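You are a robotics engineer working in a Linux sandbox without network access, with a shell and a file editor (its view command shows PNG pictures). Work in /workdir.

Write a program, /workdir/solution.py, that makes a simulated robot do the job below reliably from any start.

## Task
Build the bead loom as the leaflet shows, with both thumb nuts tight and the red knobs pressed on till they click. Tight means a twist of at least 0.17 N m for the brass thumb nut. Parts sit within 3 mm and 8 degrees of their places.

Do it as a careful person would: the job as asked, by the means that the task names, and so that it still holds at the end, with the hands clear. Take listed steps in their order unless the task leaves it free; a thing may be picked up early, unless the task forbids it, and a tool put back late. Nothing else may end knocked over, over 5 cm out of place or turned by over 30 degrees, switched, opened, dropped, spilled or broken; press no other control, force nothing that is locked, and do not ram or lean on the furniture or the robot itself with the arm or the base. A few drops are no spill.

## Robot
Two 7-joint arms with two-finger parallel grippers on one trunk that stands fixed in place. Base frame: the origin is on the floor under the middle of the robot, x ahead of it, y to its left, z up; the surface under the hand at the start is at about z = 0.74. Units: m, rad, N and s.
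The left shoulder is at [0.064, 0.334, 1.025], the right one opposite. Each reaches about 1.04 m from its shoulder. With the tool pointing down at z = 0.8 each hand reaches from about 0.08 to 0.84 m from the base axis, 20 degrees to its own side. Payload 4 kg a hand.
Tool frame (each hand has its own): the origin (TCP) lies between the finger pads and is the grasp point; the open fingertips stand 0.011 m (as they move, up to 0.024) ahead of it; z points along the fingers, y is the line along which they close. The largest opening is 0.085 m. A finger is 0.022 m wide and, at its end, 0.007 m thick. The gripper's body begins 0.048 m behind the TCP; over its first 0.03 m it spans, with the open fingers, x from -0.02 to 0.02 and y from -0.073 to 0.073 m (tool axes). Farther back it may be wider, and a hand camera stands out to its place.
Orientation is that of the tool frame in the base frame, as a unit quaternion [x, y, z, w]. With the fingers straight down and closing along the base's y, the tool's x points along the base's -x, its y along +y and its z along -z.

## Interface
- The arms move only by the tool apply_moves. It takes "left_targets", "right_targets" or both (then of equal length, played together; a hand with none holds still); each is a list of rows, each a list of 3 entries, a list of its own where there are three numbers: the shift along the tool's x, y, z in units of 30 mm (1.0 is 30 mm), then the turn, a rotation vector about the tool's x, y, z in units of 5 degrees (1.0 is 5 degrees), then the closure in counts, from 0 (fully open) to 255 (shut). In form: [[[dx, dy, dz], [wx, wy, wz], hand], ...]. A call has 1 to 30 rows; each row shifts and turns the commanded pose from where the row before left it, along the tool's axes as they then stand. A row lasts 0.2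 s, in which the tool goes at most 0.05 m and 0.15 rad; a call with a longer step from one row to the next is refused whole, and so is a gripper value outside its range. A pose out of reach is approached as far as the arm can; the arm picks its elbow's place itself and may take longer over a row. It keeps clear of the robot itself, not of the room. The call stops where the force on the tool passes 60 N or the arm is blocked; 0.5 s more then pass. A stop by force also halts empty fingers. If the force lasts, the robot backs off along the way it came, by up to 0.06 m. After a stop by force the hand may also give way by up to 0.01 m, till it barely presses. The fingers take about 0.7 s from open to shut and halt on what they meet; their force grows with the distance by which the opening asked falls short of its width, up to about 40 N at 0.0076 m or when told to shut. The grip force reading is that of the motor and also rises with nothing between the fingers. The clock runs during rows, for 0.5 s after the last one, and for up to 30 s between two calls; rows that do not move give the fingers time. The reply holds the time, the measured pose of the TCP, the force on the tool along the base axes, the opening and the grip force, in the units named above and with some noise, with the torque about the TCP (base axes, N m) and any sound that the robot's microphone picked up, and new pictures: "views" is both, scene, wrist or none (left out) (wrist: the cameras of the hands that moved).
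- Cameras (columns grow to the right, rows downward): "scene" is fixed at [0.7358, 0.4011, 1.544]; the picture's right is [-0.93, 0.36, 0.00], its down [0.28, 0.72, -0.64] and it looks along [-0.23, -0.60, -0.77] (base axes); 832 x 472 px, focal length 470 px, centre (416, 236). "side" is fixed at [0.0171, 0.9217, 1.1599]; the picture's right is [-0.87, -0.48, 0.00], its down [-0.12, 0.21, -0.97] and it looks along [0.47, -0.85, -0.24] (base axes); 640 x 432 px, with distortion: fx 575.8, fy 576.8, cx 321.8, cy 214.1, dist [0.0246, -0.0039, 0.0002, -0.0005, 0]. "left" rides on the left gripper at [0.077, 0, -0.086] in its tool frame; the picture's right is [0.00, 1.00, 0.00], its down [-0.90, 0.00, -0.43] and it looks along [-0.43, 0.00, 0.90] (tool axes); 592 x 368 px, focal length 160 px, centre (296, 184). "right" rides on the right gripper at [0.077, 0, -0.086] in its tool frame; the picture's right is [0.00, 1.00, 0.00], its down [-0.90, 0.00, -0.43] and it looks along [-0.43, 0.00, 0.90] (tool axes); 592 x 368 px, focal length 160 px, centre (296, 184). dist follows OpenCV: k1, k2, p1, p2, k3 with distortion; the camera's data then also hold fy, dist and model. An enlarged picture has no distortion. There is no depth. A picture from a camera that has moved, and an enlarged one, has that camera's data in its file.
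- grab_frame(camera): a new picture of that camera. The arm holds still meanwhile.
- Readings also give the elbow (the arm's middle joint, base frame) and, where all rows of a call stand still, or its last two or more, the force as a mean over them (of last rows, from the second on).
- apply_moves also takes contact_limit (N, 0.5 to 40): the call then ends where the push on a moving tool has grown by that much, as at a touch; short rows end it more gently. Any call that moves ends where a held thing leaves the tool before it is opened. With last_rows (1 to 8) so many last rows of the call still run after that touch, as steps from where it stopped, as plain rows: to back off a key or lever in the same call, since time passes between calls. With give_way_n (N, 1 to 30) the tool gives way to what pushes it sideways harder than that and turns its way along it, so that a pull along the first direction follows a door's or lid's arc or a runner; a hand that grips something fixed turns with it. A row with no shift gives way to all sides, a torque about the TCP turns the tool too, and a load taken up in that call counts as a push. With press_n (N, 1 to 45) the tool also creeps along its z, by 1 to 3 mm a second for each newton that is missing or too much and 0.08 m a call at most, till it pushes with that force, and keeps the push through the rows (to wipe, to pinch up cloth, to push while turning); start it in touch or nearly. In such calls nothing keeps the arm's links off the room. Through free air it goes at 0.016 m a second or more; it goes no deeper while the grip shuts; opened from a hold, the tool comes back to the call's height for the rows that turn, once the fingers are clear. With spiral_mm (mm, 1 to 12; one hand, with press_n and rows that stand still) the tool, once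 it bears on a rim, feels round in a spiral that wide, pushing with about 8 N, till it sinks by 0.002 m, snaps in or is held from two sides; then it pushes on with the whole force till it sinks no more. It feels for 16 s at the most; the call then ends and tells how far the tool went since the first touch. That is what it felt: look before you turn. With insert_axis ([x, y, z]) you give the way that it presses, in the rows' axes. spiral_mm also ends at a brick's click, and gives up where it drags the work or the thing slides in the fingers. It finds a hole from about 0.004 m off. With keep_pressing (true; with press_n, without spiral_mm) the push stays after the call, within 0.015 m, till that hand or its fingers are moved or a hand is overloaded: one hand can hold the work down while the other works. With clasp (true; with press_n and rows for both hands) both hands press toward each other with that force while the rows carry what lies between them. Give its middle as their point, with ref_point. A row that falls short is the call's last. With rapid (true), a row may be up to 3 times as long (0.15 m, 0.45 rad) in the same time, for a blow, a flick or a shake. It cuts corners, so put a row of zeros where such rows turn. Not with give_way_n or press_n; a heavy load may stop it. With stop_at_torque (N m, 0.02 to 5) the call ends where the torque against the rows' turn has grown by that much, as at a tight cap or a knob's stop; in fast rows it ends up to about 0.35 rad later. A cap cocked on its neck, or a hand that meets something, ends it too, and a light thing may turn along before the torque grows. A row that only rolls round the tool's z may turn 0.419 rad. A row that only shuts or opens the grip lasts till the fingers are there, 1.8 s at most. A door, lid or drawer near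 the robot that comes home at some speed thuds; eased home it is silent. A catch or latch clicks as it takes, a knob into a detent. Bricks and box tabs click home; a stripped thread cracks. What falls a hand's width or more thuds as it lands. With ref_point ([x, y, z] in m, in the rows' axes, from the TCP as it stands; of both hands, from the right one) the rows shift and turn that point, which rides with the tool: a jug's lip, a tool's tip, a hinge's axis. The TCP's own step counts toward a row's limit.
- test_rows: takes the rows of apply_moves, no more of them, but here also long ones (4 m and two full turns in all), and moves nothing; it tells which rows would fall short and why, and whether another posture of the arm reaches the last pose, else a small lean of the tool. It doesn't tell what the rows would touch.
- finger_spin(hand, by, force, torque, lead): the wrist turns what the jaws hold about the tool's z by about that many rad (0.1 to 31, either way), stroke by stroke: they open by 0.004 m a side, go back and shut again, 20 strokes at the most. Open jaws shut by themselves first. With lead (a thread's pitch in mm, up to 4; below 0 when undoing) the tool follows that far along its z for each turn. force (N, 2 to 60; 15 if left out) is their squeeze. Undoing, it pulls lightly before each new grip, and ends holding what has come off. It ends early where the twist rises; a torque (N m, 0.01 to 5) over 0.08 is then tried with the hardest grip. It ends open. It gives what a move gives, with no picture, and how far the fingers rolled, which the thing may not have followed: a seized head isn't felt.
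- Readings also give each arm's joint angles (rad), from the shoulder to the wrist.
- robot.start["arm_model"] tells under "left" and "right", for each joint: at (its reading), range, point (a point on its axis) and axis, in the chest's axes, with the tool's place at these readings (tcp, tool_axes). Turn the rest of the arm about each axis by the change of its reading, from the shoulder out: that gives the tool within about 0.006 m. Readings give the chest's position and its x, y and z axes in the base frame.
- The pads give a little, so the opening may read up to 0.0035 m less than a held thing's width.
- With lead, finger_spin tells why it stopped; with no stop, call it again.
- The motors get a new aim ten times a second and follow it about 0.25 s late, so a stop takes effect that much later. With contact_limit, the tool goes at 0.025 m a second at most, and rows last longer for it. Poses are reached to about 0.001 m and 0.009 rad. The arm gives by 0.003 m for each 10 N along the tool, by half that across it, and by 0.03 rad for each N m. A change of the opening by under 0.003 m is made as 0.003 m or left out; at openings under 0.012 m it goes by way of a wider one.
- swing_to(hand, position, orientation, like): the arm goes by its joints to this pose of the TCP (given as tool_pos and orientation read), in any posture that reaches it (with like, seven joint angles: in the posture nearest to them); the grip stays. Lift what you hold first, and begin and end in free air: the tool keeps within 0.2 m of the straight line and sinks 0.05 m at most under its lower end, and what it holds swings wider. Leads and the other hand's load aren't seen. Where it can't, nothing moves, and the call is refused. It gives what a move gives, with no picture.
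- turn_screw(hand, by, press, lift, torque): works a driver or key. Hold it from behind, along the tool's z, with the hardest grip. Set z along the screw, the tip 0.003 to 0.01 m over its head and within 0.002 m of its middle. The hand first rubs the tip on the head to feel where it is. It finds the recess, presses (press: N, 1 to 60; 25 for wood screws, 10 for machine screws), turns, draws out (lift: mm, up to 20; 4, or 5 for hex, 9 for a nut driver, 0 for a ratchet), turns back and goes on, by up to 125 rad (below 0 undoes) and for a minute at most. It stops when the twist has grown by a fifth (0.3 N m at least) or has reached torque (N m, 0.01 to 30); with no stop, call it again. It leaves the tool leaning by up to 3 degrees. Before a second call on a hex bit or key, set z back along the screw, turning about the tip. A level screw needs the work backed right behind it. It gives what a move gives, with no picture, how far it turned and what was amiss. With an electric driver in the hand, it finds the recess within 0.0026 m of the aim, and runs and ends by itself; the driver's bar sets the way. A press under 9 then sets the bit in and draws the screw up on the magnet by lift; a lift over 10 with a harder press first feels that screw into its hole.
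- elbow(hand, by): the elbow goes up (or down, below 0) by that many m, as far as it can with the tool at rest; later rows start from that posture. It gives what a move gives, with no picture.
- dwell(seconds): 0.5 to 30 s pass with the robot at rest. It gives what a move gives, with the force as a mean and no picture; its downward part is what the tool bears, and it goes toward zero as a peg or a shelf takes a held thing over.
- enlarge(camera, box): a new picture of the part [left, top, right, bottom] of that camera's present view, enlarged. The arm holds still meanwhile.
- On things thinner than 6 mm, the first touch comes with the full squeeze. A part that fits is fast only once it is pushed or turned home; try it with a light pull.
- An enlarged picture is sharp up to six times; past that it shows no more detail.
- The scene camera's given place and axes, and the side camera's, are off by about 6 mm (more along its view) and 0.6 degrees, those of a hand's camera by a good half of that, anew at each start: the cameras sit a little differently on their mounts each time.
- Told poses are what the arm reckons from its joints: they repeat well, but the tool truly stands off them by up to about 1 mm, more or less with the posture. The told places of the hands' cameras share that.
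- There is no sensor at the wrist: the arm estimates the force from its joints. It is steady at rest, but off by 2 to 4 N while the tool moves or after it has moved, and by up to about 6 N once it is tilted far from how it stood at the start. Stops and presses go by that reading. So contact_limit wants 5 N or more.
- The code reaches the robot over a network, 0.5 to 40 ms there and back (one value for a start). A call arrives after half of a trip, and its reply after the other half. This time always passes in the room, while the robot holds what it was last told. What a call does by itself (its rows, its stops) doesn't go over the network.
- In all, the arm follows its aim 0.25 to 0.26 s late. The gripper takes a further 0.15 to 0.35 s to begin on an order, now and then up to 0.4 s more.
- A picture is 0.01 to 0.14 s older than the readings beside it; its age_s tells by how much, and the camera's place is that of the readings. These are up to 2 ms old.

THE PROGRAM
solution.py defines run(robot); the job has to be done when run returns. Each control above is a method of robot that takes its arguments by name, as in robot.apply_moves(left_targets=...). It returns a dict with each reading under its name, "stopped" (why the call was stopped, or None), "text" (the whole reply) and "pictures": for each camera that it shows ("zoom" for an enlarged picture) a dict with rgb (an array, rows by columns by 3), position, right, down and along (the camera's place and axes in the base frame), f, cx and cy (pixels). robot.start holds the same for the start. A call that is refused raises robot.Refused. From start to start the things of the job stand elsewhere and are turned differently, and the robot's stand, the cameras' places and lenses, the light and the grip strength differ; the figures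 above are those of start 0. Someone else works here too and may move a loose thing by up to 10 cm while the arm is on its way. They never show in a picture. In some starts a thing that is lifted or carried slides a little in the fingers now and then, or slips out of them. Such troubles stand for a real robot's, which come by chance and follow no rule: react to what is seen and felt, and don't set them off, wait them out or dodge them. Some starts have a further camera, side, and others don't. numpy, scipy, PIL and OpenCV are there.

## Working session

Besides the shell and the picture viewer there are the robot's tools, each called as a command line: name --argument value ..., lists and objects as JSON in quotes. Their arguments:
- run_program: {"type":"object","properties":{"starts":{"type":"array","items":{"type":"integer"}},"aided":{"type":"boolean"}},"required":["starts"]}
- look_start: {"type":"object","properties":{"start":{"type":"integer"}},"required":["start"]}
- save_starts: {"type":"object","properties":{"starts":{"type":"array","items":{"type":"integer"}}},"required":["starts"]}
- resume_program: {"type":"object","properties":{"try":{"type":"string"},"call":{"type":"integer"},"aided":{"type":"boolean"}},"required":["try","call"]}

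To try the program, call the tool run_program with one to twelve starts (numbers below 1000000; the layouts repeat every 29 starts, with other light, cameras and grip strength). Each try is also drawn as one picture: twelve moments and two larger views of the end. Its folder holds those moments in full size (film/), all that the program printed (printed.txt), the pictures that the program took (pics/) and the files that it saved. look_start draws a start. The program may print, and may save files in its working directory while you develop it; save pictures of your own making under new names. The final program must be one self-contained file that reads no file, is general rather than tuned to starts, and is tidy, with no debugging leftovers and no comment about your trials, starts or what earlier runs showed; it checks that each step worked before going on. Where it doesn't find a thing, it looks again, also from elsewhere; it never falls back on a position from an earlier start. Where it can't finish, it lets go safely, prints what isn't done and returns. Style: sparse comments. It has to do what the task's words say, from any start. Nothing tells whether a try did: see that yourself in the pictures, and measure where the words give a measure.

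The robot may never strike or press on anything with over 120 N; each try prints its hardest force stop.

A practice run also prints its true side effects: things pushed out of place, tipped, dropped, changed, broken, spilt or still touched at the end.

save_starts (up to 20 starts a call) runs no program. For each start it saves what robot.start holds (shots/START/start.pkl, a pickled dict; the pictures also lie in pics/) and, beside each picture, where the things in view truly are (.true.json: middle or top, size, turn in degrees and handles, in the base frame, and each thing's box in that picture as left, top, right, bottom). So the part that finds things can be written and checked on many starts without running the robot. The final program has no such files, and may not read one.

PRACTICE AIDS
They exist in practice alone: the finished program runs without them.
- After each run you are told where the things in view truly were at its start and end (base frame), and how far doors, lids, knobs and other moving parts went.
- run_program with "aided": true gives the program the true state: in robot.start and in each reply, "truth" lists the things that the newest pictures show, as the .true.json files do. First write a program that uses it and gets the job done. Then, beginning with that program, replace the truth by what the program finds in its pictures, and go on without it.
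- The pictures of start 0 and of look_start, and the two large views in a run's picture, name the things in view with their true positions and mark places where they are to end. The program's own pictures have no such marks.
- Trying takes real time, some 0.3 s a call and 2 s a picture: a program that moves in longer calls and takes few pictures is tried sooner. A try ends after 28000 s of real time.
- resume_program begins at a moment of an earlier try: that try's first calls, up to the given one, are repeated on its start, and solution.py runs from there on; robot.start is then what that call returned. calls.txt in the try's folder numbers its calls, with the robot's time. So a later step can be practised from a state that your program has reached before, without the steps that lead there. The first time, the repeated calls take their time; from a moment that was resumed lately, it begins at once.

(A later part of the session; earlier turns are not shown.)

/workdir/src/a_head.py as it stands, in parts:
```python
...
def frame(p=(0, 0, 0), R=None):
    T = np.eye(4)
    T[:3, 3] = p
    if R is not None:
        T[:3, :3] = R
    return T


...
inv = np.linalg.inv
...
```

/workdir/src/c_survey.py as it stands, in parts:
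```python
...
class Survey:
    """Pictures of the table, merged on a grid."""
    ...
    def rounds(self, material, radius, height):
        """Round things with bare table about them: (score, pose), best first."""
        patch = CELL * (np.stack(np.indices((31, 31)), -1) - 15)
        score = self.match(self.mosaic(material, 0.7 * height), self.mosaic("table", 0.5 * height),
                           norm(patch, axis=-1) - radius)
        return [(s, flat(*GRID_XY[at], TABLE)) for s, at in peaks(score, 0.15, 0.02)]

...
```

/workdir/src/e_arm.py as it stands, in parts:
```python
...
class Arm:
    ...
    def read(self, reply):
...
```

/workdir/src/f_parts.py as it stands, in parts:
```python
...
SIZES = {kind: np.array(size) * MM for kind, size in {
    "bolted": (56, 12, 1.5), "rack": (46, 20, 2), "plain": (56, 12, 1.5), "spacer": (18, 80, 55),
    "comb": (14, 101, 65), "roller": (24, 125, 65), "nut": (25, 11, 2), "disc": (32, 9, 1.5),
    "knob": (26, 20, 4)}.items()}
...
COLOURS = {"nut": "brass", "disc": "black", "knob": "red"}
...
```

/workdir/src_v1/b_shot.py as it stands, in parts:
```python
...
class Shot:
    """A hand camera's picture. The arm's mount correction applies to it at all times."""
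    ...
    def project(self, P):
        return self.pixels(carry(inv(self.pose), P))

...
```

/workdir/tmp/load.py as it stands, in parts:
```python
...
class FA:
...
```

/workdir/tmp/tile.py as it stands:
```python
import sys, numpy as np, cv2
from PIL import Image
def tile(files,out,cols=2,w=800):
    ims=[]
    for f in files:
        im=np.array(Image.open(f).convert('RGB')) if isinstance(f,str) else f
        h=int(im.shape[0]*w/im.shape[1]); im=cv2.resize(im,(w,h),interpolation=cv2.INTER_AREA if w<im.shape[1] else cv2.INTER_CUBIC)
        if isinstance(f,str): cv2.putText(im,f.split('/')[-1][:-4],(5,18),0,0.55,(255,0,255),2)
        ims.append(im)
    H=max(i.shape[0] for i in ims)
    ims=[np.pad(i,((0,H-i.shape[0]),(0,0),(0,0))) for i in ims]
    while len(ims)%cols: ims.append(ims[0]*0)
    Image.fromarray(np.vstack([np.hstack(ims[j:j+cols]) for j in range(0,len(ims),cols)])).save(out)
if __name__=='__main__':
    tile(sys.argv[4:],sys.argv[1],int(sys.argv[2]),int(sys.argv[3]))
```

```bash
cd /workdir && grep -n -A22 "take_stock" runs/019_start0/log.txt | head -5; grep -n "^\[[0-9]*\]     \(nut\|disc\|knob\|plain\|bolted\|rack\)" runs/019_start0/log.txt; grep -n -B8 -A14 '!!!' runs/019_start0/log.txt | cut -c1-220 | head -70
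```

```text
2:[0]  take_stock 0
3-[0]   scan 0
4-[0]    park left
5-[32]    -> <<run_path>.Survey object at 0
6-[32]   read_side [ 685.  -152.5  740. ] yaw 93.2 ax [0. 0.]
257-[253] step plain 0
258-[253]  put_on plain 0
259-[253]   fetch plain
260-[253]    pick right plain[ 690. -150.  740.] (6.327,1.627,0.125,0,0.014)
261-[255]     inspect plain[ 690. -150.  740.] 10
262-[256]      fit plain #61 share 1.00 n 458 [ 692.3 -151.4  739.7] yaw -86.8 ax [ 0. -0.] d [-0.22  0.3  -0.28] [-0.  0. -1.]
263-[258]     inspect plain[ 692. -151.  740.] 3 0.35
264-[259]      fit plain #62 share 0.19 n 308 [ 689.  -154.2  739.7] yaw -87.1 ax [ 0. -0.] d [-0.7  -0.4   0.01] [-0. -0.  6.]
265:[259]      !!! Lost the plain side is not where it was
266-[259]  recover the plain side is not where it
267-[260]   find plain[ 692. -151.  740.]
268-[260]    look_around ..
269-[268]     -> <<run_path>.Survey object at 0
270-[268]    identify <<run_path>.Survey object at 0 plain[ 692. -151.  740.]
271-[268]     fit plain #63 share 0.55 n 1832 [ 710.1 -212.6  739.6] yaw 92.8 ax [ 0. -0.] d [-0.07 -0.05 -0.43] [ 0. -0. -8.]
272-[268]     fit plain #64 share 1.00 n 1832 [ 710.  -212.6  739.6] yaw -87.2 ax [ 0. -0.] d [ 0.09  0.03 -0.35] [-0.  0.  8.]
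273-[268]     fit plain #65 share 0.39 n 1832 [ 713.  -271.9  739.7] yaw 92.8 ax [0. 0.] d [-1.35  0.56 -0.25] [ 0.  0. -3.]
274-[268]     fit plain #66 share 0.40 n 1832 [ 712.9 -271.5  739.7] yaw -87.2 ax [-0.  0.] d [ 1.04  0.38 -0.26] [ 0. -0. 12.]
275-[268]     fit plain #67 share 0.38 n 1832 [ 707.5 -160.7  739.7] yaw 92.8 ax [ 0. -0.] d [-0.18  0.17 -0.27] [ 0. -0. -2.]
276-[268]     fit plain #68 share 0.42 n 1832 [ 707.5 -160.7  739.7] yaw -87.2 ax [ 0. -0.] d [ 0.19 -0.19 -0.28] [-0.  0. -3.]
277-[268]     -> True
278-[268]  put_on plain 0
279-[268]   fetch plain
--
410-[472]   more [ 410.9 -175.4  868.2] yaw 114.0 ax [4. 2.] aim [ 410.8 -176.4  864.4] yaw 113.4 ax [ 2. -1.] [-1.5  0.3  9.2] [-0.04  0.25  0.5 ]
411-[475]   more [ 410.8 -175.4  868.2] yaw 113.0 ax [7. 3.] aim [ 410.8 -176.4  864.4] yaw 112.6 ax [ 2. -1.] [ 0.  -0.4  9.8] [0.04 0.12 0.46]
412-[477]   open [ 411.  -175.1  868.1] yaw 112.6 ax [ 4. -5.] [ 0.2 -0.4  0.8] [0.03 0.08 0.15]
413-[478]   -> True
414-[478] step nut 1
415-[478]  put_on nut 1
416-[478]   fetch nut
417-[478]    ferry nut[1012. -135.  740.]
418:[478]     !!! Trouble no hand can get at the thumb nut
419-[478]  recover no hand can get at the thumb n
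420-[479]  put_on nut 1
421-[479]   fetch nut
422-[479]    ferry nut[1012. -135.  740.]
423:[479]     !!! Trouble no hand can get at the thumb nut
424-[479]  recover no hand can get at the thumb n
425-[480]  put_on nut 1
426-[480]   fetch nut
427-[480]    ferry nut[1012. -135.  740.]
428:[480]     !!! Trouble no hand can get at the thumb nut
429-[480]  recover no hand can get at the thumb n
430-[481]  put_on nut 1
431-[481]   fetch nut
432-[481]    ferry nut[1012. -135.  740.]
433:[481]     !!! Trouble no hand can get at the thumb nut
434-[481]  recover no hand can get at the thumb n
435-[482]  put_on nut 1
436-[482]   fetch nut
437-[482]    ferry nut[1012. -135.  740.]
438:[482]     !!! Trouble no hand can get at the thumb nut
439-[482]  recover no hand can get at the thumb n
440-[483]  put_on nut 1
441-[483]   fetch nut
442-[483]    ferry nut[1012. -135.  740.]
443:[483]     !!! Trouble no hand can get at the thumb nut
444:[483]  !!! Trouble no hand can get at the thumb nut
445-[483] Traceback (most recent call last):
446-  File "solution.py", line 1527, in run
447-    try: main(_Rob(robot))
448-         ~~~~^^^^^^^^^^^^^
449-  File "solution.py", line 1525, in main
450-    def main(robot): _run(robot)
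451-                     ~~~~^^^^^^^
452-  File "solution.py", line 1423, in run
453-    Builder(robot).build()
454-    ~~~~~~~~~~~~~~~~~~~~^^
455-  File "solution.py", line 1418, in build
```

```bash
cd /workdir && sed -n '/tighten/,/step nut 1/p' runs/019_start0/log.txt | cut -c1-250 | grep -v "measure_" | head -80
```

```text
[354]  tighten nut[ 409. -178.  844.]
[354]   free_swing nut[ 409. -178.  844.]
[354]    -> (-1.938,2.762)
[359]     fit plain #93 share 0.68 n 203 [ 449.1 -180.1  831.1] yaw -22.6 ax [ 0. -0.] d [ 0.2   0.26 -0.46] [-0.  0. -1.]
[360]    fit nut #94 share 0.82 n 85 [ 409.3 -177.2  848.8] yaw -2.6 ax [-0.  0.] d [-0.32  0.15  0.53] [-0. -0. -0.]
[360]    -> 0.005228
[366]   stroke 0.0043279832427400855 0.2 0.06 [ 409.6 -176.   873.5] yaw -110.9 ax [1. 3.] [-2.1  1.  11. ]
[368]   open [ 409.6 -176.   873.5] yaw -110.9 ax [ 3. -1.] [0.4 0.3 2. ] [-0.06  0.11  0.06]
[375]   stroke 0.0032279832427400956 0.15 0.06 [ 409.3 -176.7  872.5] yaw -111.4 ax [5. 3.] [-2.1 -1.7 12.5]
[377]   open [ 409.3 -176.7  872.6] yaw -111.4 ax [4. 1.] [ 0.4 -1.1  2.5] [0.18 0.01 0.03]
[384]   stroke 0.0018279832427401388 0.14 0.14 [ 409.4 -176.3  870.7] yaw -111.3 ax [4. 1.] [-1.2  0.7  8.1]
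[386]   open [ 409.4 -176.3  870.7] yaw -111.3 ax [4. 1.] [0.5 0.7 1. ] [-0.11  0.1   0.12]
[390]     fit plain #95 share 0.80 n 171 [ 450.  -179.9  831.4] yaw -22.7 ax [ 0. -0.] d [-0.   -0.25 -0.18] [ 0.  0. -3.]
[391]    fit nut #96 share 0.88 n 85 [ 409.9 -176.8  846.8] yaw -2.7 ax [-0. -0.] d [-0.1  -0.03  0.04] [ 0. -0.  0.]
[391]    -> 0.003243
[397]   stroke 0.0014433401056843653 0.15 0.14 [ 409.9 -175.9  870.7] yaw -111.2 ax [2. 1.] [-3.3  2.4  9.6]
[399]   open [ 410.  -175.9  870.7] yaw -111.3 ax [ 1. -2.] [-1.7  1.3  2.2] [-0.15 -0.24  0.12]
[406]   stroke 0.0006433401056843424 0.12 0.04 [ 409.9 -176.3  869.7] yaw -111.3 ax [ 1. -4.] [-1.3 -1.1  9.6]
[408]   open [ 409.9 -176.3  869.7] yaw -111.3 ax [ 1. -4.] [ 0.4 -0.7  0.7] [0.04 0.12 0.01]
[415]   stroke -0.00045665989431564746 0.09 0.17 [ 409.8 -176.3  868.5] yaw -111.3 ax [2. 1.] [-1.  -1.4 12.1]
[417]   open [ 410.  -175.9  868.5] yaw -111.3 ax [2. 1.] [ 0.8 -0.6  2.9] [0.01 0.14 0.13]
[421]     fit plain #97 share 0.77 n 177 [ 450.7 -179.7  831.3] yaw -22.9 ax [ 0. -0.] d [-0.21 -0.27 -0.28] [ 0.  0. -3.]
[422]    fit nut #98 share 0.85 n 85 [ 410.7 -176.4  844.8] yaw -2.9 ax [-0.  0.] d [-0.3   0.02  0.43] [-0. -0. -0.]
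[422]    -> 0.001231
[428]   stroke 0.0001307699003365581 0.27 0.28 [ 410.7 -175.1  869.2] yaw -111.3 ax [1. 6.] [-1.4  1.4 11.5]
[430]   open [ 410.7 -175.1  869.2] yaw -111.3 ax [-1.  4.] [0.7 0.6 1.9] [-0.21  0.06  0.27]
[437]   stroke -0.00046923009966348683 0.14 0.11 [ 411.  -174.8  868.1] yaw -111.3 ax [0. 0.] [-0.3  1.  11.2]
[439]   open [ 411.  -174.8  868.1] yaw -111.3 ax [0. 0.] [0.3 0.5 2.1] [-0.08  0.04  0.08]
[445]     > apply_moves {'stop_at_torque': 0.3} ['stopped in row 5 (right hand): the torque grew by the amount asked; the commanded pose is now the measured one'] t 679.5 [0.4108, -0.1764, 0.8684] F [-0.2, -0.6, 1.2] T [0.07, 0.1, 0.12] w 0.0245
[445]   stroke -0.0007692300996635648 0.17 0.12 [ 410.8 -176.4  868.4] yaw 121.2 ax [ 2. -1.] [-0.2 -0.6  1.2]
[448]   more [ 410.9 -176.   868.4] yaw 120.6 ax [ 3. -2.] aim [ 410.8 -176.4  867.4] yaw 120.3 ax [ 2. -1.] [-0.1  0.2  3. ] [-0.05  0.15  0.31]
[451]   more [ 410.8 -175.7  868.5] yaw 119.9 ax [ 3. -2.] aim [ 410.8 -176.4  866.4] yaw 119.5 ax [ 2. -1.] [-0.3 -1.   6. ] [0.09 0.18 0.3 ]
[454]   more [ 410.9 -175.2  868.4] yaw 118.9 ax [ 4. -0.] aim [ 410.8 -176.4  865.4] yaw 118.6 ax [ 2. -1.] [-1.2 -1.3  7.9] [ 0.16 -0.01  0.34]
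[457]   more [ 410.9 -175.2  868.4] yaw 118.3 ax [ 4. -0.] aim [ 410.8 -176.4  864.4] yaw 117.7 ax [ 2. -1.] [-2.4  0.1  9.6] [0.01 0.15 0.4 ]
[460]   more [ 410.9 -175.3  868.4] yaw 117.3 ax [4. 2.] aim [ 410.8 -176.4  864.4] yaw 116.9 ax [ 2. -1.] [-2.6  0.1  9.6] [0.   0.09 0.39]
[463]   more [ 410.8 -175.3  868.3] yaw 116.4 ax [8. 2.] aim [ 410.8 -176.4  864.4] yaw 116.0 ax [ 2. -1.] [-0.8 -0.7  9.5] [0.   0.05 0.36]
[466]   more [ 410.8 -175.4  868.3] yaw 116.0 ax [7. 3.] aim [ 410.8 -176.4  864.4] yaw 115.2 ax [ 2. -1.] [-2.1 -0.1  9.8] [0.   0.1  0.46]
[469]   more [ 410.9 -175.3  868.2] yaw 114.8 ax [6. 1.] aim [ 410.8 -176.4  864.4] yaw 114.3 ax [ 2. -1.] [ 0.4 -0.1  9.3] [0.   0.14 0.44]
[472]   more [ 410.9 -175.4  868.2] yaw 114.0 ax [4. 2.] aim [ 410.8 -176.4  864.4] yaw 113.4 ax [ 2. -1.] [-1.5  0.3  9.2] [-0.04  0.25  0.5 ]
[475]   more [ 410.8 -175.4  868.2] yaw 113.0 ax [7. 3.] aim [ 410.8 -176.4  864.4] yaw 112.6 ax [ 2. -1.] [ 0.  -0.4  9.8] [0.04 0.12 0.46]
[477]   open [ 411.  -175.1  868.1] yaw 112.6 ax [ 4. -5.] [ 0.2 -0.4  0.8] [0.03 0.08 0.15]
[478]   -> True
[478] step nut 1
```

```bash
cd /workdir && sed -n '/tighten/,/step disc/p' runs/019_start4/log.txt | cut -c1-200 | grep -v "measure_\|fit nut\|->\|fit x" | grep "stroke\|more\|open\|>\|fit plain\|tighten\|!!!" | head -120
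```

```text
[310]  tighten nut[ 500. -322.  844.]
[315]     fit plain #85 share 0.71 n 329 [ 493.9 -283.1  831.8] yaw 79.6 ax [-0.  0.] d [-0.4   0.01  0.1 ] [-0. -0. -1.]
[322]   stroke 0.004847359480739222 0.29 0.09 [ 500.1 -321.9  874.6] yaw -133.5 ax [1. 3.] [-0.4 -0.9  8.6]
[324]   open [ 500.  -321.9  874.6] yaw -133.5 ax [-1.  2.] [ 1.  -1.3 -0.2] [0.11 0.1  0.13]
[331]     > apply_moves {'stop_at_torque': 0.3} ['stopped in row 8 (right hand): the torque grew by the amount asked; the commanded pose is now the measured one'] t 482.1 [0.4995, -0.3219, 0.8727] F [
[331]   stroke 0.003647359480739243 -0.07 0.22 [ 499.5 -321.9  872.7] yaw -107.4 ax [3. 2.] [ 0.9 -1.4 -1.7]
[334]   more [ 499.5 -321.8  872.6] yaw -108.6 ax [3. 2.] aim [ 499.5 -321.9  871.7] yaw -108.3 ax [3. 2.] [ 0.1 -0.5  1.4] [0.05 0.17 0.2 ]
[337]   more [ 499.5 -321.9  872.6] yaw -109.2 ax [3. 2.] aim [ 499.5 -321.9  870.7] yaw -109.1 ax [3. 2.] [-0.1 -0.3  3.6] [0.05 0.23 0.09]
[340]   more [ 499.5 -321.9  872.6] yaw -110.0 ax [3. 2.] aim [ 499.5 -321.9  869.7] yaw -110.0 ax [3. 2.] [-0.8  0.1  5.7] [0.08 0.2  0.13]
[343]   more [ 499.5 -321.9  872.6] yaw -111.0 ax [4. 5.] aim [ 499.5 -321.9  868.7] yaw -110.8 ax [3. 2.] [-1.1 -0.2  8.2] [0.08 0.45 0.1 ]
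[346]   more [ 499.6 -321.9  872.6] yaw -112.0 ax [4. 5.] aim [ 499.5 -321.9  868.7] yaw -111.7 ax [3. 2.] [-0.9 -0.8  8.4] [0.05 0.43 0.14]
[349]   more [ 499.6 -321.9  872.6] yaw -112.8 ax [4. 5.] aim [ 499.5 -321.9  868.7] yaw -112.6 ax [3. 2.] [-1.  -0.6  8.1] [-0.05  0.42  0.22]
[352]   more [ 499.6 -321.9  872.6] yaw -113.6 ax [4. 5.] aim [ 499.5 -321.9  868.7] yaw -113.4 ax [3. 2.] [-1.5 -0.7  7.8] [-0.08  0.36  0.22]
[355]   more [ 499.6 -321.9  872.6] yaw -114.4 ax [4. 5.] aim [ 499.5 -321.9  868.7] yaw -114.3 ax [3. 2.] [-1.  -0.8  8.1] [0.03 0.41 0.13]
[358]   more [ 499.7 -321.9  872.6] yaw -115.3 ax [4. 5.] aim [ 499.5 -321.9  868.7] yaw -115.1 ax [3. 2.] [-1.1 -0.6  8.5] [0.08 0.41 0.09]
[361]   more [ 499.7 -321.9  872.6] yaw -116.1 ax [6. 6.] aim [ 499.5 -321.9  868.7] yaw -116.0 ax [3. 2.] [-0.5 -0.9  8. ] [0.12 0.41 0.01]
[363]   open [ 499.7 -321.9  872.6] yaw -116.1 ax [4. 5.] [ 1.6 -0.8 -0.7] [ 0.2   0.34 -0.01]
[370]   stroke 0.002347359480739275 0.16 0.0 [ 499.8 -321.6  871.8] yaw -133.8 ax [7. 5.] [-1.7 -0.5  9.7]
[372]   open [ 499.9 -321.6  871.8] yaw -133.8 ax [-4.  5.] [ 1.1 -0.4  0.8] [-0.04  0.23 -0.07]
[376]     fit plain #87 share 0.73 n 314 [ 494.1 -283.1  831.8] yaw 79.4 ax [-0. -0.] d [-0.01 -0.22  0.08] [-0. -0. -3.]
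[383]   stroke 0.0028645735101332503 0.04 -0.02 [ 499.8 -322.1  872.1] yaw -133.8 ax [6. 2.] [ 0.  -2.4  8.2]
[385]   open [ 499.8 -322.1  872.1] yaw -134.2 ax [6. 2.] [ 2.6 -1.3 -0.3] [ 0.18  0.36 -0.05]
[392]   stroke 0.0017645735101332605 0.11 0.0 [ 499.9 -321.6  870.8] yaw -134.1 ax [2. 1.] [ 0.  -1.   7.3]
[394]   open [ 499.9 -321.5  870.8] yaw -134.1 ax [2. 1.] [ 1.8 -0.4 -0.9] [-0.16  0.25  0.  ]
[401]   stroke 0.0008645735101332486 0.14 0.06 [ 499.8 -321.3  869.8] yaw -134.1 ax [ 4. -0.] [-1.1 -0.3  7.5]
[403]   open [ 499.8 -321.3  869.8] yaw -134.1 ax [ 4. -0.] [ 0.9  0.1 -0.3] [-0.12  0.03  0.07]
[407]     fit plain #89 share 0.71 n 323 [ 494.2 -283.1  831.8] yaw 79.3 ax [-0.  0.] d [ 0.03 -0.09  0.05] [-0. -0. -2.]
[414]   stroke 0.000895579893490206 0.04 -0.08 [ 499.8 -321.4  870. ] yaw -134.2 ax [2. 1.] [-1.3 -0.2  8.5]
[416]   open [ 499.8 -321.4  870. ] yaw -134.2 ax [2. 1.] [ 0.2 -0.2  0.2] [-0.09 -0.09 -0.09]
[423]   stroke -0.00020442010650978393 -0.12 -0.12 [ 499.7 -321.2  868.7] yaw -134.1 ax [ 4. -0.] [-1.7 -3.1  9.1]
[425]   open [ 499.7 -321.2  868.7] yaw -134.2 ax [ 3. -1.] [ 0.2 -2.4  0.3] [ 0.11  0.09 -0.12]
[431]     > apply_moves {'stop_at_torque': 0.3} ['stopped in row 4 (right hand): the torque grew by the amount asked; the commanded pose is now the measured one'] t 635.7 [0.4997, -0.3215, 0.8692] F [
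[431]   stroke -0.00020442010650978393 -0.15 -0.21 [ 499.7 -321.5  869.2] yaw 100.9 ax [ 4. -1.] [-0.2 -0.9 -0.5]
[434]   more [ 499.8 -321.4  869.2] yaw 100.6 ax [ 4. -1.] aim [ 499.7 -321.5  868.2] yaw 100.0 ax [ 4. -1.] [ 0.  -1.1  2. ] [-0.07  0.05 -0.02]
[437]   more [ 499.8 -321.4  869.2] yaw 99.6 ax [ 4. -1.] aim [ 499.7 -321.5  867.2] yaw 99.2 ax [ 4. -1.] [-0.5 -1.7  4.3] [0.05 0.08 0.08]
[440]   more [ 499.8 -321.4  869.2] yaw 98.9 ax [ 5. -4.] aim [ 499.7 -321.5  866.2] yaw 98.3 ax [ 4. -1.] [-0.7 -1.5  6.8] [-0.08  0.07  0.08]
[443]   more [ 499.8 -321.4  869.2] yaw 98.0 ax [ 5. -4.] aim [ 499.7 -321.5  865.2] yaw 97.4 ax [ 4. -1.] [-1.3 -1.3  8.5] [-0.07  0.16  0.15]
[446]   more [ 499.8 -321.3  869.1] yaw 97.4 ax [ 5. -4.] aim [ 499.7 -321.5  865.2] yaw 96.6 ax [ 4. -1.] [-0.9 -0.7  7.8] [-0.12  0.18  0.07]
[449]   more [ 499.8 -321.3  869.1] yaw 96.3 ax [ 6. -5.] aim [ 499.7 -321.5  865.2] yaw 95.7 ax [ 4. -1.] [-0.7 -0.8  8. ] [-0.15  0.29  0.09]
[452]   more [ 499.9 -321.3  869.1] yaw 95.4 ax [ 6. -5.] aim [ 499.7 -321.5  865.2] yaw 94.9 ax [ 4. -1.] [ 0.1 -1.   7.6] [-0.15  0.42  0.07]
[455]   more [ 500.  -321.3  869. ] yaw 94.6 ax [ 7. -4.] aim [ 499.7 -321.5  865.2] yaw 94.0 ax [ 4. -1.] [ 0.  -1.   8.1] [-0.24  0.38  0.15]
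[458]   more [ 500.  -321.2  869. ] yaw 93.8 ax [ 7. -7.] aim [ 499.7 -321.5  865.2] yaw 93.1 ax [ 4. -1.] [-0.9 -1.4  8.5] [-0.14  0.29  0.13]
[461]   more [ 500.2 -321.3  869. ] yaw 92.9 ax [8. 0.] aim [ 499.7 -321.5  865.2] yaw 92.3 ax [ 4. -1.] [-0.7 -1.7  8.2] [-0.16  0.06  0.1 ]
[463]   open [ 500.2 -321.2  869. ] yaw 92.5 ax [0. 0.] [ 0.3 -0.7 -0.4] [-0.06  0.07 -0.19]
[479]     fit plain #94 share 0.71 n 359 [ 496.3 -282.7  831.7] yaw 78.3 ax [-0. -0.] d [ 0.06  0.21 -0.03] [ 0. -0.  3.]
[493]  tighten nut[ 516. -248.  844.]
[495]     > apply_moves {} ['right hand out of reach, approached as far as the arm can: row 5 (row 5: joint 6, 7 at its end (1 is at the shoulder); short by 0.001 m and 0.07 rad)'] t 709.3 [0.5149, -0
[496]     > apply_moves {} ['right hand out of reach, approached as far as the arm can: row 1 (row 1: joint 6, 7 at its end (1 is at the shoulder); short by 0.001 m and 0.122 rad)'] t 710.0 [0.5141, -
[500]     fit plain #100 share 0.73 n 277 [ 496.5 -283.2  831.8] yaw 78.4 ax [-0. -0.] d [-0.54 -0.26  0.03] [ 0. -0.  1.]
[506]     > apply_moves {'stop_at_torque': 0.3} ['stopped in row 4 (right hand): the torque grew by the amount asked; the commanded pose is now the measured one'] t 721.9 [0.5151, -0.2486, 0.8746] F [
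[506]   stroke 0.005303994251051769 -0.2 -0.23 [ 515.1 -248.6  874.6] yaw 83.0 ax [0. 3.] [-0.9 -2.4  0. ]
[509]   more [ 515.3 -248.   874.5] yaw 82.0 ax [2. 1.] aim [ 515.1 -248.6  873.6] yaw 82.2 ax [0. 3.] [ 0.2 -2.7  1.2] [ 0.16  0.25 -0.18]
[512]   more [ 515.2 -248.   874.5] yaw 81.3 ax [2. 1.] aim [ 515.1 -248.6  872.6] yaw 81.3 ax [0. 3.] [ 0.  -3.5  3.2] [ 0.2   0.35 -0.13]
[515]   more [ 515.2 -248.   874.5] yaw 80.5 ax [ 3. -0.] aim [ 515.1 -248.6  871.6] yaw 80.5 ax [0. 3.] [ 0.2 -3.7  5. ] [ 0.18  0.49 -0.07]
[518]   more [ 515.2 -248.   874.5] yaw 79.4 ax [ 3. -0.] aim [ 515.1 -248.6  870.6] yaw 79.6 ax [0. 3.] [ 0.  -3.5  7.1] [ 0.15  0.44 -0.03]
[521]   more [ 515.2 -248.   874.5] yaw 78.6 ax [ 3. -0.] aim [ 515.1 -248.6  870.6] yaw 78.7 ax [0. 3.] [-0.2 -3.   6.1] [ 0.24  0.31 -0.1 ]
[524]   more [ 515.2 -248.   874.5] yaw 77.8 ax [ 3. -0.] aim [ 515.1 -248.6  870.6] yaw 77.9 ax [0. 3.] [-0.5 -2.9  6.8] [ 0.16  0.32 -0.06]
[527]   more [ 515.2 -247.9  874.5] yaw 76.9 ax [ 3. -0.] aim [ 515.1 -248.6  870.6] yaw 77.0 ax [0. 3.] [ 0.  -2.8  6.2] [ 0.18  0.38 -0.11]
[530]   more [ 515.2 -248.   874.5] yaw 76.2 ax [3. 2.] aim [ 515.1 -248.6  870.6] yaw 76.2 ax [0. 3.] [-1.4 -3.1  6.6] [ 0.27  0.26 -0.02]
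[533]   more [ 515.2 -248.   874.5] yaw 75.3 ax [4. 1.] aim [ 515.1 -248.6  870.6] yaw 75.3 ax [0. 3.] [-1.8 -2.3  6.8] [ 0.1   0.25 -0.12]
[536]   more [ 515.2 -247.9  874.5] yaw 74.3 ax [4. 1.] aim [ 515.1 -248.6  870.6] yaw 74.4 ax [0. 3.] [-1.7 -1.5  7.9] [-0.11  0.26 -0.17]
[538]   open [ 515.  -246.8  874.6] yaw 74.3 ax [4. 1.] [ 0.7  0.3 -0.2] [-0.13  0.2  -0.12]
[545]   stroke 0.00410399425105179 -0.19 0.0 [ 516.2 -246.4  873.6] yaw -124.3 ax [-0.  4.] [-0.4  0.6  7.2]
[547]   open [ 516.6 -245.7  873.5] yaw -124.5 ax [-1.  2.] [ 0.3  0.  -0.2] [-0.02  0.14 -0.06]
[554]   stroke 0.0032039942510517783 0.0 0.03 [ 516.4 -246.9  872.2] yaw -124.5 ax [1. 3.] [-2.6 -1.1  9.3]
[556]   open [ 517.  -246.3  872.2] yaw -125.0 ax [-4.  3.] [-0.4 -2.2  1.8] [0.36 0.04 0.01]
[560]     fit plain #102 share 0.62 n 270 [ 497.4 -282.2  831.6] yaw 78.2 ax [ 0. -0.] d [-0.3   0.02 -0.11] [ 0. -0. -3.]
[567]   stroke 0.0032559038970666476 -0.13 -0.19 [ 517.  -246.3  872.5] yaw -124.6 ax [6. 5.] [-2.5 -1.1  9.6]
[569]   open [ 517.8 -245.8  872.4] yaw -124.7 ax [-1.  2.] [ 0.3 -1.4  1.2] [ 0.08  0.09 -0.27]
[576]   stroke 0.0021559038970666577 -0.14 -0.09 [ 517.1 -246.1  871.1] yaw -124.6 ax [2. 5.] [-1.  -1.9  8.9]
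[578]   open [ 517.3 -245.6  871.1] yaw -124.7 ax [-1.  2.] [ 0.4 -2.7 -0.3] [ 0.3   0.22 -0.16]
[585]   stroke 0.0014559038970666238 0.02 -0.05 [ 516.8 -245.9  870.4] yaw -124.8 ax [-4. -2.] [-1.8 -0.9  7.9]
[587]   open [ 517.3 -245.1  870.4] yaw -124.8 ax [ 1. -2.] [-0.1 -1.6  0.2] [ 0.05 -0.08 -0.15]
[591]     fit plain #104 share 0.65 n 272 [ 498.2 -280.8  831.6] yaw 78.0 ax [-0. -0.] d [ 0.05  0.28 -0.16] [ 0. -0. -5.]
[598]   stroke 0.0010698781842740646 0.0 -0.05 [ 517.3 -245.   870.2] yaw -124.9 ax [ 3. -1.] [-0.1 -2.4  8.6]
[600]   open [ 517.3 -244.5  870.1] yaw -124.9 ax [ 3. -1.] [1.7 0.1 0.6] [-0.2   0.24 -0.09]
[607]   stroke 0.00036987818427403063 -0.09 0.04 [ 517.6 -244.3  869.2] yaw -124.6 ax [ 2. -4.] [-2.1 -0.9  9.4]
[609]   open [ 518.4 -243.8  869.5] yaw -124.7 ax [0. 0.] [ 0.2 -0.4  0.3] [-0.1   0.07  0.11]
[616]     > apply_moves {'stop_at_torque': 0.3} ['stopped in row 4 (right hand): the torque grew by the amount asked; the commanded pose is now the measured one'] t 893.0 [0.5176, -0.2443, 0.8689] F [
[616]   stroke -0.0001301218157259143 0.04 -0.06 [ 517.6 -244.3  868.9] yaw -17.8 ax [ 2. -2.] [0.  0.3 0.8]
[619]   more [ 517.6 -244.3  868.9] yaw -18.9 ax [ 4. -3.] aim [ 517.6 -244.3  867.9] yaw -18.7 ax [ 2. -2.] [0.4 0.7 2.9] [-0.22 -0.02  0.  ]
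[622]   more [ 517.6 -244.3  868.9] yaw -19.7 ax [ 4. -3.] aim [ 517.6 -244.3  866.9] yaw -19.6 ax [ 2. -2.] [ 0.8 -0.1  4.9] [-0.18  0.07 -0.13]
[625]   more [ 517.6 -244.3  868.9] yaw -20.5 ax [ 4. -3.] aim [ 517.6 -244.3  865.9] yaw -20.4 ax [ 2. -2.] [ 0.9 -0.1  7.1] [-0.17  0.22 -0.09]
[628]   more [ 517.6 -244.3  868.9] yaw -21.3 ax [ 4. -3.] aim [ 517.6 -244.3  864.9] yaw -21.3 ax [ 2. -2.] [0.5 0.  9. ] [-0.15  0.27 -0.02]
[631]   more [ 517.6 -244.3  868.9] yaw -22.1 ax [ 6. -3.] aim [ 517.6 -244.3  864.9] yaw -22.1 ax [ 2. -2.] [1.1 0.  9. ] [-0.22  0.37 -0.03]
[634]   more [ 517.6 -244.2  868.9] yaw -23.2 ax [ 5. -5.] aim [ 517.6 -244.3  864.9] yaw -23.0 ax [ 2. -2.] [1.3 0.  8.5] [-0.28  0.44  0.06]
[637]   more [ 517.6 -244.2  868.9] yaw -23.9 ax [ 7. -8.] aim [ 517.6 -244.3  864.9] yaw -23.8 ax [ 2. -2.] [ 0.8 -0.1  8.6] [-0.3   0.42  0.11]
[640]   more [ 517.6 -244.2  868.9] yaw -24.8 ax [ 7. -8.] aim [ 517.6 -244.3  864.9] yaw -24.7 ax [ 2. -2.] [ 0.8 -0.2  8.3] [-0.29  0.49  0.13]
[643]   more [ 517.6 -244.3  868.9] yaw -25.5 ax [ 5. -3.] aim [ 517.6 -244.3  864.9] yaw -25.6 ax [ 2. -2.] [ 1.  -0.5  8.2] [-0.29  0.5   0.16]
[646]   more [ 517.6 -244.3  868.8] yaw -26.5 ax [ 7. -4.] aim [ 517.6 -244.3  864.9] yaw -26.4 ax [ 2. -2.] [ 1.  -0.9  8. ] [-0.16  0.51 -0.07]
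[648]   open [ 517.7 -244.3  868.9] yaw -26.5 ax [ 1. -2.] [ 2.8  0.8 -1. ] [-0.15  0.48 -0.01]
[652]     fit plain #106 share 0.66 n 278 [ 498.6 -279.9  831.7] yaw 78.0 ax [-0. -0.] d [ 0.12 -0.15 -0.06] [ 0. -0. -0.]
[659]   stroke -0.0014704488974226493 -0.01 0.04 [ 518.8 -244.5  867.7] yaw -124.2 ax [4. 0.] [-0.8 -2.5  5.4]
[661]   open [ 518.6 -244.6  867.7] yaw -124.3 ax [4. 0.] [-1.5 -2.1 -0.7] [ 0.13 -0.23 -0.14]
[668]   stroke -0.0014704488974226493 0.22 -0.09 [ 519.2 -242.7  867.7] yaw -123.9 ax [4. 0.] [0.1 0.1 8.2]
[670]   open [ 519.2 -242.7  867.6] yaw -124.7 ax [2. 1.] [-0.6 -1.7 -1.2] [ 0.19 -0.11 -0.28]
[677]   stroke -0.0016704488974226273 0.12 0.24 [ 518.1 -243.3  867.6] yaw -123.8 ax [ 3. -1.] [-2.4 -1.3  8.8]
[679]   open [ 518.4 -243.1  867.5] yaw -124.3 ax [ 1. -2.] [ 0.1 -0.8 -1.2] [ 0.02 -0.12 -0.04]
[683]     fit plain #108 share 0.02 n 274 [ 498.6 -284.6  831.7] yaw 80.4 ax [0. 0.] d [ 0.63 -0.27 -0.01] [0. 0. 2.]
[683]     !!! Lost the plain side is not where it was
[692]    identify <<run_path>.Survey object at 0 plain[ 499. -280.  832.]
[692]     fit plain #109 share 0.80 n 1543 [ 528.4 -284.1  831.4] yaw 123.0 ax [-0.  0.] d [-0.42 -0.13 -0.58] [ 0.  0. -0.]
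[692]     fit plain #110 share 0.46 n 1747 [ 528.5 -284.2  831.5] yaw -57.0 ax [-0.  0.] d [-0.48  0.17 -0.5 ] [-0. -0.  0.]
[692]     fit plain #111 share 0.34 n 1820 [ 496.3 -234.6  831.6] yaw 123.0 ax [ 0. -0.] d [-0.37 -0.31 -0.4 ] [  0.  -0. -10.]
[692]     fit plain #112 share 0.33 n 1818 [ 496.4 -234.9  831.7] yaw -57.0 ax [ 0. -0.] d [-0.36  0.31 -0.29] [-0.  0.  5.]
[692]     fit plain #113 share 0.45 n 1297 [ 561.1 -334.4  831.7] yaw 123.0 ax [-0.  0.] d [-0.93 -0.47 -0.28] [0. 0. 5.]
[692]     fit plain #114 share 0.38 n 1405 [ 557.8 -329.4  831.7] yaw -57.0 ax [-0.  0.] d [-0.1   0.27 -0.28] [-0. -0.  5.]
[692]  tighten nut[ 517. -246.  842.]
[697]     fit plain #115 share 0.78 n 198 [ 528.2 -284.3  831.7] yaw 123.0 ax [0. 0.] d [-0.02  0.27 -0.07] [0. 0. 0.]
[704]   stroke -0.00031191359994575674 0.08 0.21 [ 518.1 -245.3  867.7] yaw -124.2 ax [6. 1.] [-0.2  0.6  6.2]
[706]   open [ 518.1 -245.2  867.7] yaw -124.5 ax [2. 1.] [-0.4  1.1 -0.7] [-0.28 -0.01  0.12]
[713]   stroke -0.0005119135999457347 0.18 0.42 [ 518.5 -244.1  867.6] yaw -124.2 ax [4. 2.] [ 1.6 -1.   9.5]
[715]   open [ 518.4 -244.1  867.5] yaw -124.5 ax [2. 1.] [ 1.4 -1.   0.2] [-0.09  0.3   0.04]
[722]   stroke -0.0008119135999457017 0.25 -0.11 [ 517.5 -245.5  867.5] yaw -124.1 ax [ 1. -2.] [-2.  -1.8  9.4]
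[724]   open [ 517.6 -245.6  867.5] yaw -124.5 ax [0. 0.] [-0.3 -0.8  0.7] [-0.03 -0.02 -0.24]
[728]     fit plain #117 share 0.82 n 193 [ 531.8 -283.   831.8] yaw 125.9 ax [ 0. -0.] d [-0.16 -0.29  0.02] [ 0. -0.  2.]
[735]   stroke -0.0012357173880256367 0.29 0.03 [ 520.1 -244.5  867.7] yaw -124.1 ax [2. 1.] [ 0.9 -2.2  7.2]
[737]   open [ 520.2 -244.5  867.6] yaw -124.6 ax [0. 0.] [ 0.5 -1.   0.1] [-0.12 -0.07 -0.1 ]
[744]   stroke -0.0013357173880256257 0.15 0.25 [ 519.5 -243.8  867.6] yaw -123.8 ax [4. 0.] [ 0.7 -0.9  9.7]
[746]   open [ 519.4 -243.7  867.6] yaw -124.2 ax [ 4. -3.] [ 0.4 -0.7  0.7] [ 0.01  0.11 -0.1 ]
```

```bash
cd /workdir && grep -c crack runs/019_start*/log.txt; ls runs/019_start0/pics | head -8; ls runs/019_start0/ | grep -v dbg; cat tmp/load.py tmp/st.py; cat runs/019_start0/pics/*003*json | head -30; du -sh runs; df -h . | tail -1
```

```text
runs/019_start0/log.txt:0
runs/019_start4/log.txt:0
000_left.json
000_left.png
000_right.json
000_right.png
000_scene.json
000_scene.png
000_side.json
000_side.png
calls.txt
film
film.png
fits.pkl
log.txt
pics
printed.txt
solution.py
state_0051_prepare.pkl
state_0062_fetch.pkl
state_0091_put_on.pkl
state_0091_step.pkl
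state_0101_fetch.pkl
state_0122_put_on.pkl
state_0122_step.pkl
state_0132_fetch.pkl
state_0157_put_on.pkl
state_0157_step.pkl
state_0167_fetch.pkl
state_0186_put_on.pkl
state_0186_step.pkl
state_0196_fetch.pkl
state_0217_put_on.pkl
state_0217_step.pkl
state_0227_fetch.pkl
state_0253_put_on.pkl
state_0253_step.pkl
state_0297_fetch.pkl
state_0317_put_on.pkl
state_0317_step.pkl
state_0327_fetch.pkl
state_0354_put_on.pkl
state_0478_step.pkl
import glob,pickle,sys,time
sys.path.append('/workdir/tmp')
from tile import tile
for f in sorted(glob.glob('/workdir/src/[a-y]_*.py')): exec(compile(open(f).read(),f,'exec'))
np.set_printoptions(suppress=True,linewidth=200,precision=3)
class FA:
    def __init__(s): s.mount=np.eye(4);s.calibrated=False;s.width=0.0852;s.white=np.ones(3)
def loadsv(f):
    V,T,C=pickle.load(open(f,'rb'));a=FA();S=[];Z=[]
    for p,R,q,c in V: a.pose=frame(p,R);S.append(Shot(c,a))
    for p,R,q,c,zs in C: a.pose=frame(p,R);Z.append([Shot(z,a) for z in zs])
    return a,S,T,Z
exec(open('/workdir/tmp/load.py').read())
import gzip
_h=open('/workdir/dev/harness.py').read()
_N=[0]
exec(_h[_h.index('def restore'):_h.index('for _n, _f in list')])
exec(_h[_h.index('def ps'):_h.index('class _Rob')])
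520M	runs
/dev/vda        252G  2.1G   80G   3% /cat: 'runs/019_start0/pics/*003*json': No such file or directory
```

```bash
cd /workdir && ls runs/019_start0/pics | sed -n 9,44p | tr '\n' ' '; cat $(ls runs/019_start0/pics/*.json | sed -n 6p) | tr -d ' \n' | cut -c1-600; echo; sed -n 1,8p runs/019_start0/calls.txt | cut -c1-200
```

```text
008_right.json 008_right.png 010_right.json 010_right.png 012_right.json 012_right.png 015_right.json 015_right.png 017_right.json 017_right.png 019_right.json 019_right.png 021_right.json 021_right.png 024_right.json 024_right.png 026_right.json 026_right.png 028_right.json 028_right.png 030_right.json 030_right.png 033_right.json 033_right.png 035_right.json 035_right.png 037_right.json 037_right.png 040_zoom.json 040_zoom.png 042_zoom.json 042_zoom.png 045_zoom.json 045_zoom.png 046_zoom.json 046_zoom.png {"position":[0.5657,-0.582,1.1164],"right":[0.9804,-0.1973,-0.0002],"down":[-0.1781,-0.8853,0.4296],"along":[-0.0849,-0.4211,-0.903],"f":160.0,"cx":296.0,"cy":184.0,"age_s":0.028}

1 1.0 s apply_moves
2 7.1 s apply_moves
3 8.6 s apply_moves
4 15.2 s apply_moves
5 16.7 s apply_moves
6 16.7 s grab_frame
7 18.4 s apply_moves
8 18.4 s grab_frame
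```

```bash
cd /workdir && cat >> tmp/load.py <<'E'
import json
def runshots(run, kind='right', first=1, count=14):
    st=pickle.load(open('/workdir/shots/0/start.pkl','rb')); p=st['pictures']['right']
    a=FA(); a.pose=frame(st['right_tool_pos'],Rotation.from_quat(st['right_orientation']).as_matrix()); a.white=np.full(3,190.)
    cam=inv(a.pose)@Shot(p,a).told; S=[]
    for f in sorted(glob.glob(f'/workdir/runs/{run}/pics/*_{kind}.json'),key=lambda f:int(f.split('/')[-1].split('_')[0]))[first:first+count]:
        c=json.load(open(f)); c['rgb']=cv2.imread(f[:-4]+'png')[...,::-1]
        a.pose=Shot(c,a).told@inv(cam); S.append(Shot(c,a))
    return a,S
E
cat > tmp/t1.py <<'E'
exec(open('/workdir/tmp/load.py').read())
a,S=runshots('019_start0'); sv=Survey(S)
for k,c in COLOURS.items(): print(k,[(round(s,2),p[:2,3]) for s,p in sv.rounds(c,SIZES[k][0]/2,SIZES[k][1])])
ims=[]
for s in S[-4:]:
    u,v=s.project(np.array([.368,.098,.745])).astype(int); im=s.rgb.astype(np.uint8)[...,::-1].copy()
    im=cv2.copyMakeBorder(im,40,40,40,40,0)[v:v+80,u:u+80]; ims.append(cv2.resize(im,None,fx=3,fy=3))
cv2.imwrite('tmp/o.png',np.hstack(ims))
E
python3 tmp/t1.py
```

```text
nut [(0.8, array([ 0.613, -0.343])), (0.2, array([ 1.012, -0.135])), (0.19, array([ 0.645, -0.76 ])), (0.19, array([ 0.795, -0.623])), (0.17, array([0.37 , 0.095]))]
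disc [(0.97, array([0.68 , 0.108])), (0.92, array([ 0.613, -0.213])), (0.47, array([ 0.188, -0.778])), (0.46, array([ 0.19 , -0.735])), (0.44, array([0.28 , 0.207])), (0.38, array([ 0.975, -0.422])), (0.37, array([ 0.193, -0.69 ])), (0.35, array([ 0.15, -0.78]))]
knob [(0.94, array([ 0.507, -0.335])), (0.91, array([0.802, 0.09 ])), (0.37, array([0.783, 0.088])), (0.32, array([ 1.045, -0.693])), (0.3, array([ 0.963, -0.865])), (0.3, array([ 0.79 , -0.198])), (0.27, array([ 0.8  , -0.358])), (0.22, array([ 1.035, -0.768]))]
```

View /workdir/tmp/o.png

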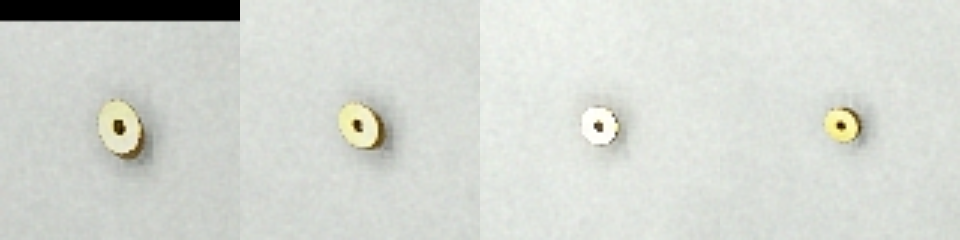

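```bash
cd /workdir && python3 - <<'E'
import pickle
st=pickle.load(open('/workdir/shots/4/start.pkl','rb')); print(st['arm_model']['right']['range'])
E
grep -n "^\[49[0-9]\]\|^\[48[0-9]\]" runs/019_start4/log.txt | cut -c1-400 | tail -22; grep -h "out of reach" runs/*/log.txt | cut -c1-260 | head
```

```text
[[-3.05433, 3.05433], [-2.19911, 2.19911], [-3.05433, 3.05433], [0.03491, 2.53073], [-3.05433, 3.05433], [-2.04204, 2.04204], [-3.05433, 3.05433]]
430:[483]    measure_held
431:[484]     fit nut #96 share 0.83 n 53 [ 515.2 -247.   886.9] yaw -1.5 ax [0. 3.] d [ 0.04 -0.03  0.02] [ 0.  0. -0.]
432:[484]     fit nut #97 share 0.79 n 53 [ 514.9 -247.   886.7] yaw -1.5 ax [50. -1.] d [ 0.54 -0.03  0.72] [ -1. -30.  -0.]
433:[484]     in_hand [-3.  -0.  26.6] yaw -2.7 ax [126.  -2.] w 0.0248
434:[484]    settle [ 515.2 -246.8  892.5] yaw -4.4 ax [126.  -8.] ..
435:[485]     miss [[0.09, -0.27, 0.22]] rot [ 3. -0. -4.] F [ 0.6  0.3 -0.1]
436:[485]    -> [ 515.6 -246.7  843.7] yaw -1.7 ax [0. 0.]
437:[485]   slide_home [ 515.6 -246.7  843.7] yaw -1.7 ax [0. 0.]
438:[489]    measure_held
439:[490]     fit nut #98 share 0.94 n 53 [ 515.7 -247.   849.9] yaw -1.5 ax [-4.  3.] d [ 0.13 -0.1   0.03] [ 0.  0. -0.]
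440:[490]     fit nut #99 share 0.81 n 54 [ 515.3 -247.   849.6] yaw -1.5 ax [57. -1.] d [ 0.45 -0.02  0.59] [ -1. -19.  -0.]
441:[490]     in_hand [-2.9  0.1 26.6] yaw -2.7 ax [126.  -2.] w 0.0248
442:[490]    -> True
443:[490]   let_go right
444:[493]   -> nut[ 516. -248.  844.]
445:[493]  tighten nut[ 516. -248.  844.]
446:[493]   free_swing nut[ 516. -248.  844.]
447:[493]    -> (-2.172,2.528)
448:[495]     > apply_moves {} ['right hand out of reach, approached as far as the arm can: row 5 (row 5: joint 6, 7 at its end (1 is at the shoulder); short by 0.001 m and 0.07 rad)'] t 709.3 [0.5149, -0.2473, 0.9061] F [0.3, -0.2, -0.8] T [0.04, 0.22, -0.01] w 0.0348
449:[496]     > apply_moves {} ['right hand out of reach, approached as far as the arm can: row 1 (row 1: joint 6, 7 at its end (1 is at the shoulder); short by 0.001 m and 0.122 rad)'] t 710.0 [0.5141, -0.2471, 0.9062] F [0.4, -1.7, 0.3] T [0.16, 0.26, -0.09] w 0.0348
450:[498]   measure_nut nut[ 516. -248.  851.]
451:[498]    measure_loom 0.038
[495]     > apply_moves {} ['right hand out of reach, approached as far as the arm can: row 5 (row 5: joint 6, 7 at its end (1 is at the shoulder); short by 0.001 m and 0.07 rad)'] t 709.3 [0.5149, -0.2473, 0.9061] F [0.3, -0.2, -0.8] T [0.04, 0.22, -0.01] w 0
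[496]     > apply_moves {} ['right hand out of reach, approached as far as the arm can: row 1 (row 1: joint 6, 7 at its end (1 is at the shoulder); short by 0.001 m and 0.122 rad)'] t 710.0 [0.5141, -0.2471, 0.9062] F [0.4, -1.7, 0.3] T [0.16, 0.26, -0.09] w 0
```

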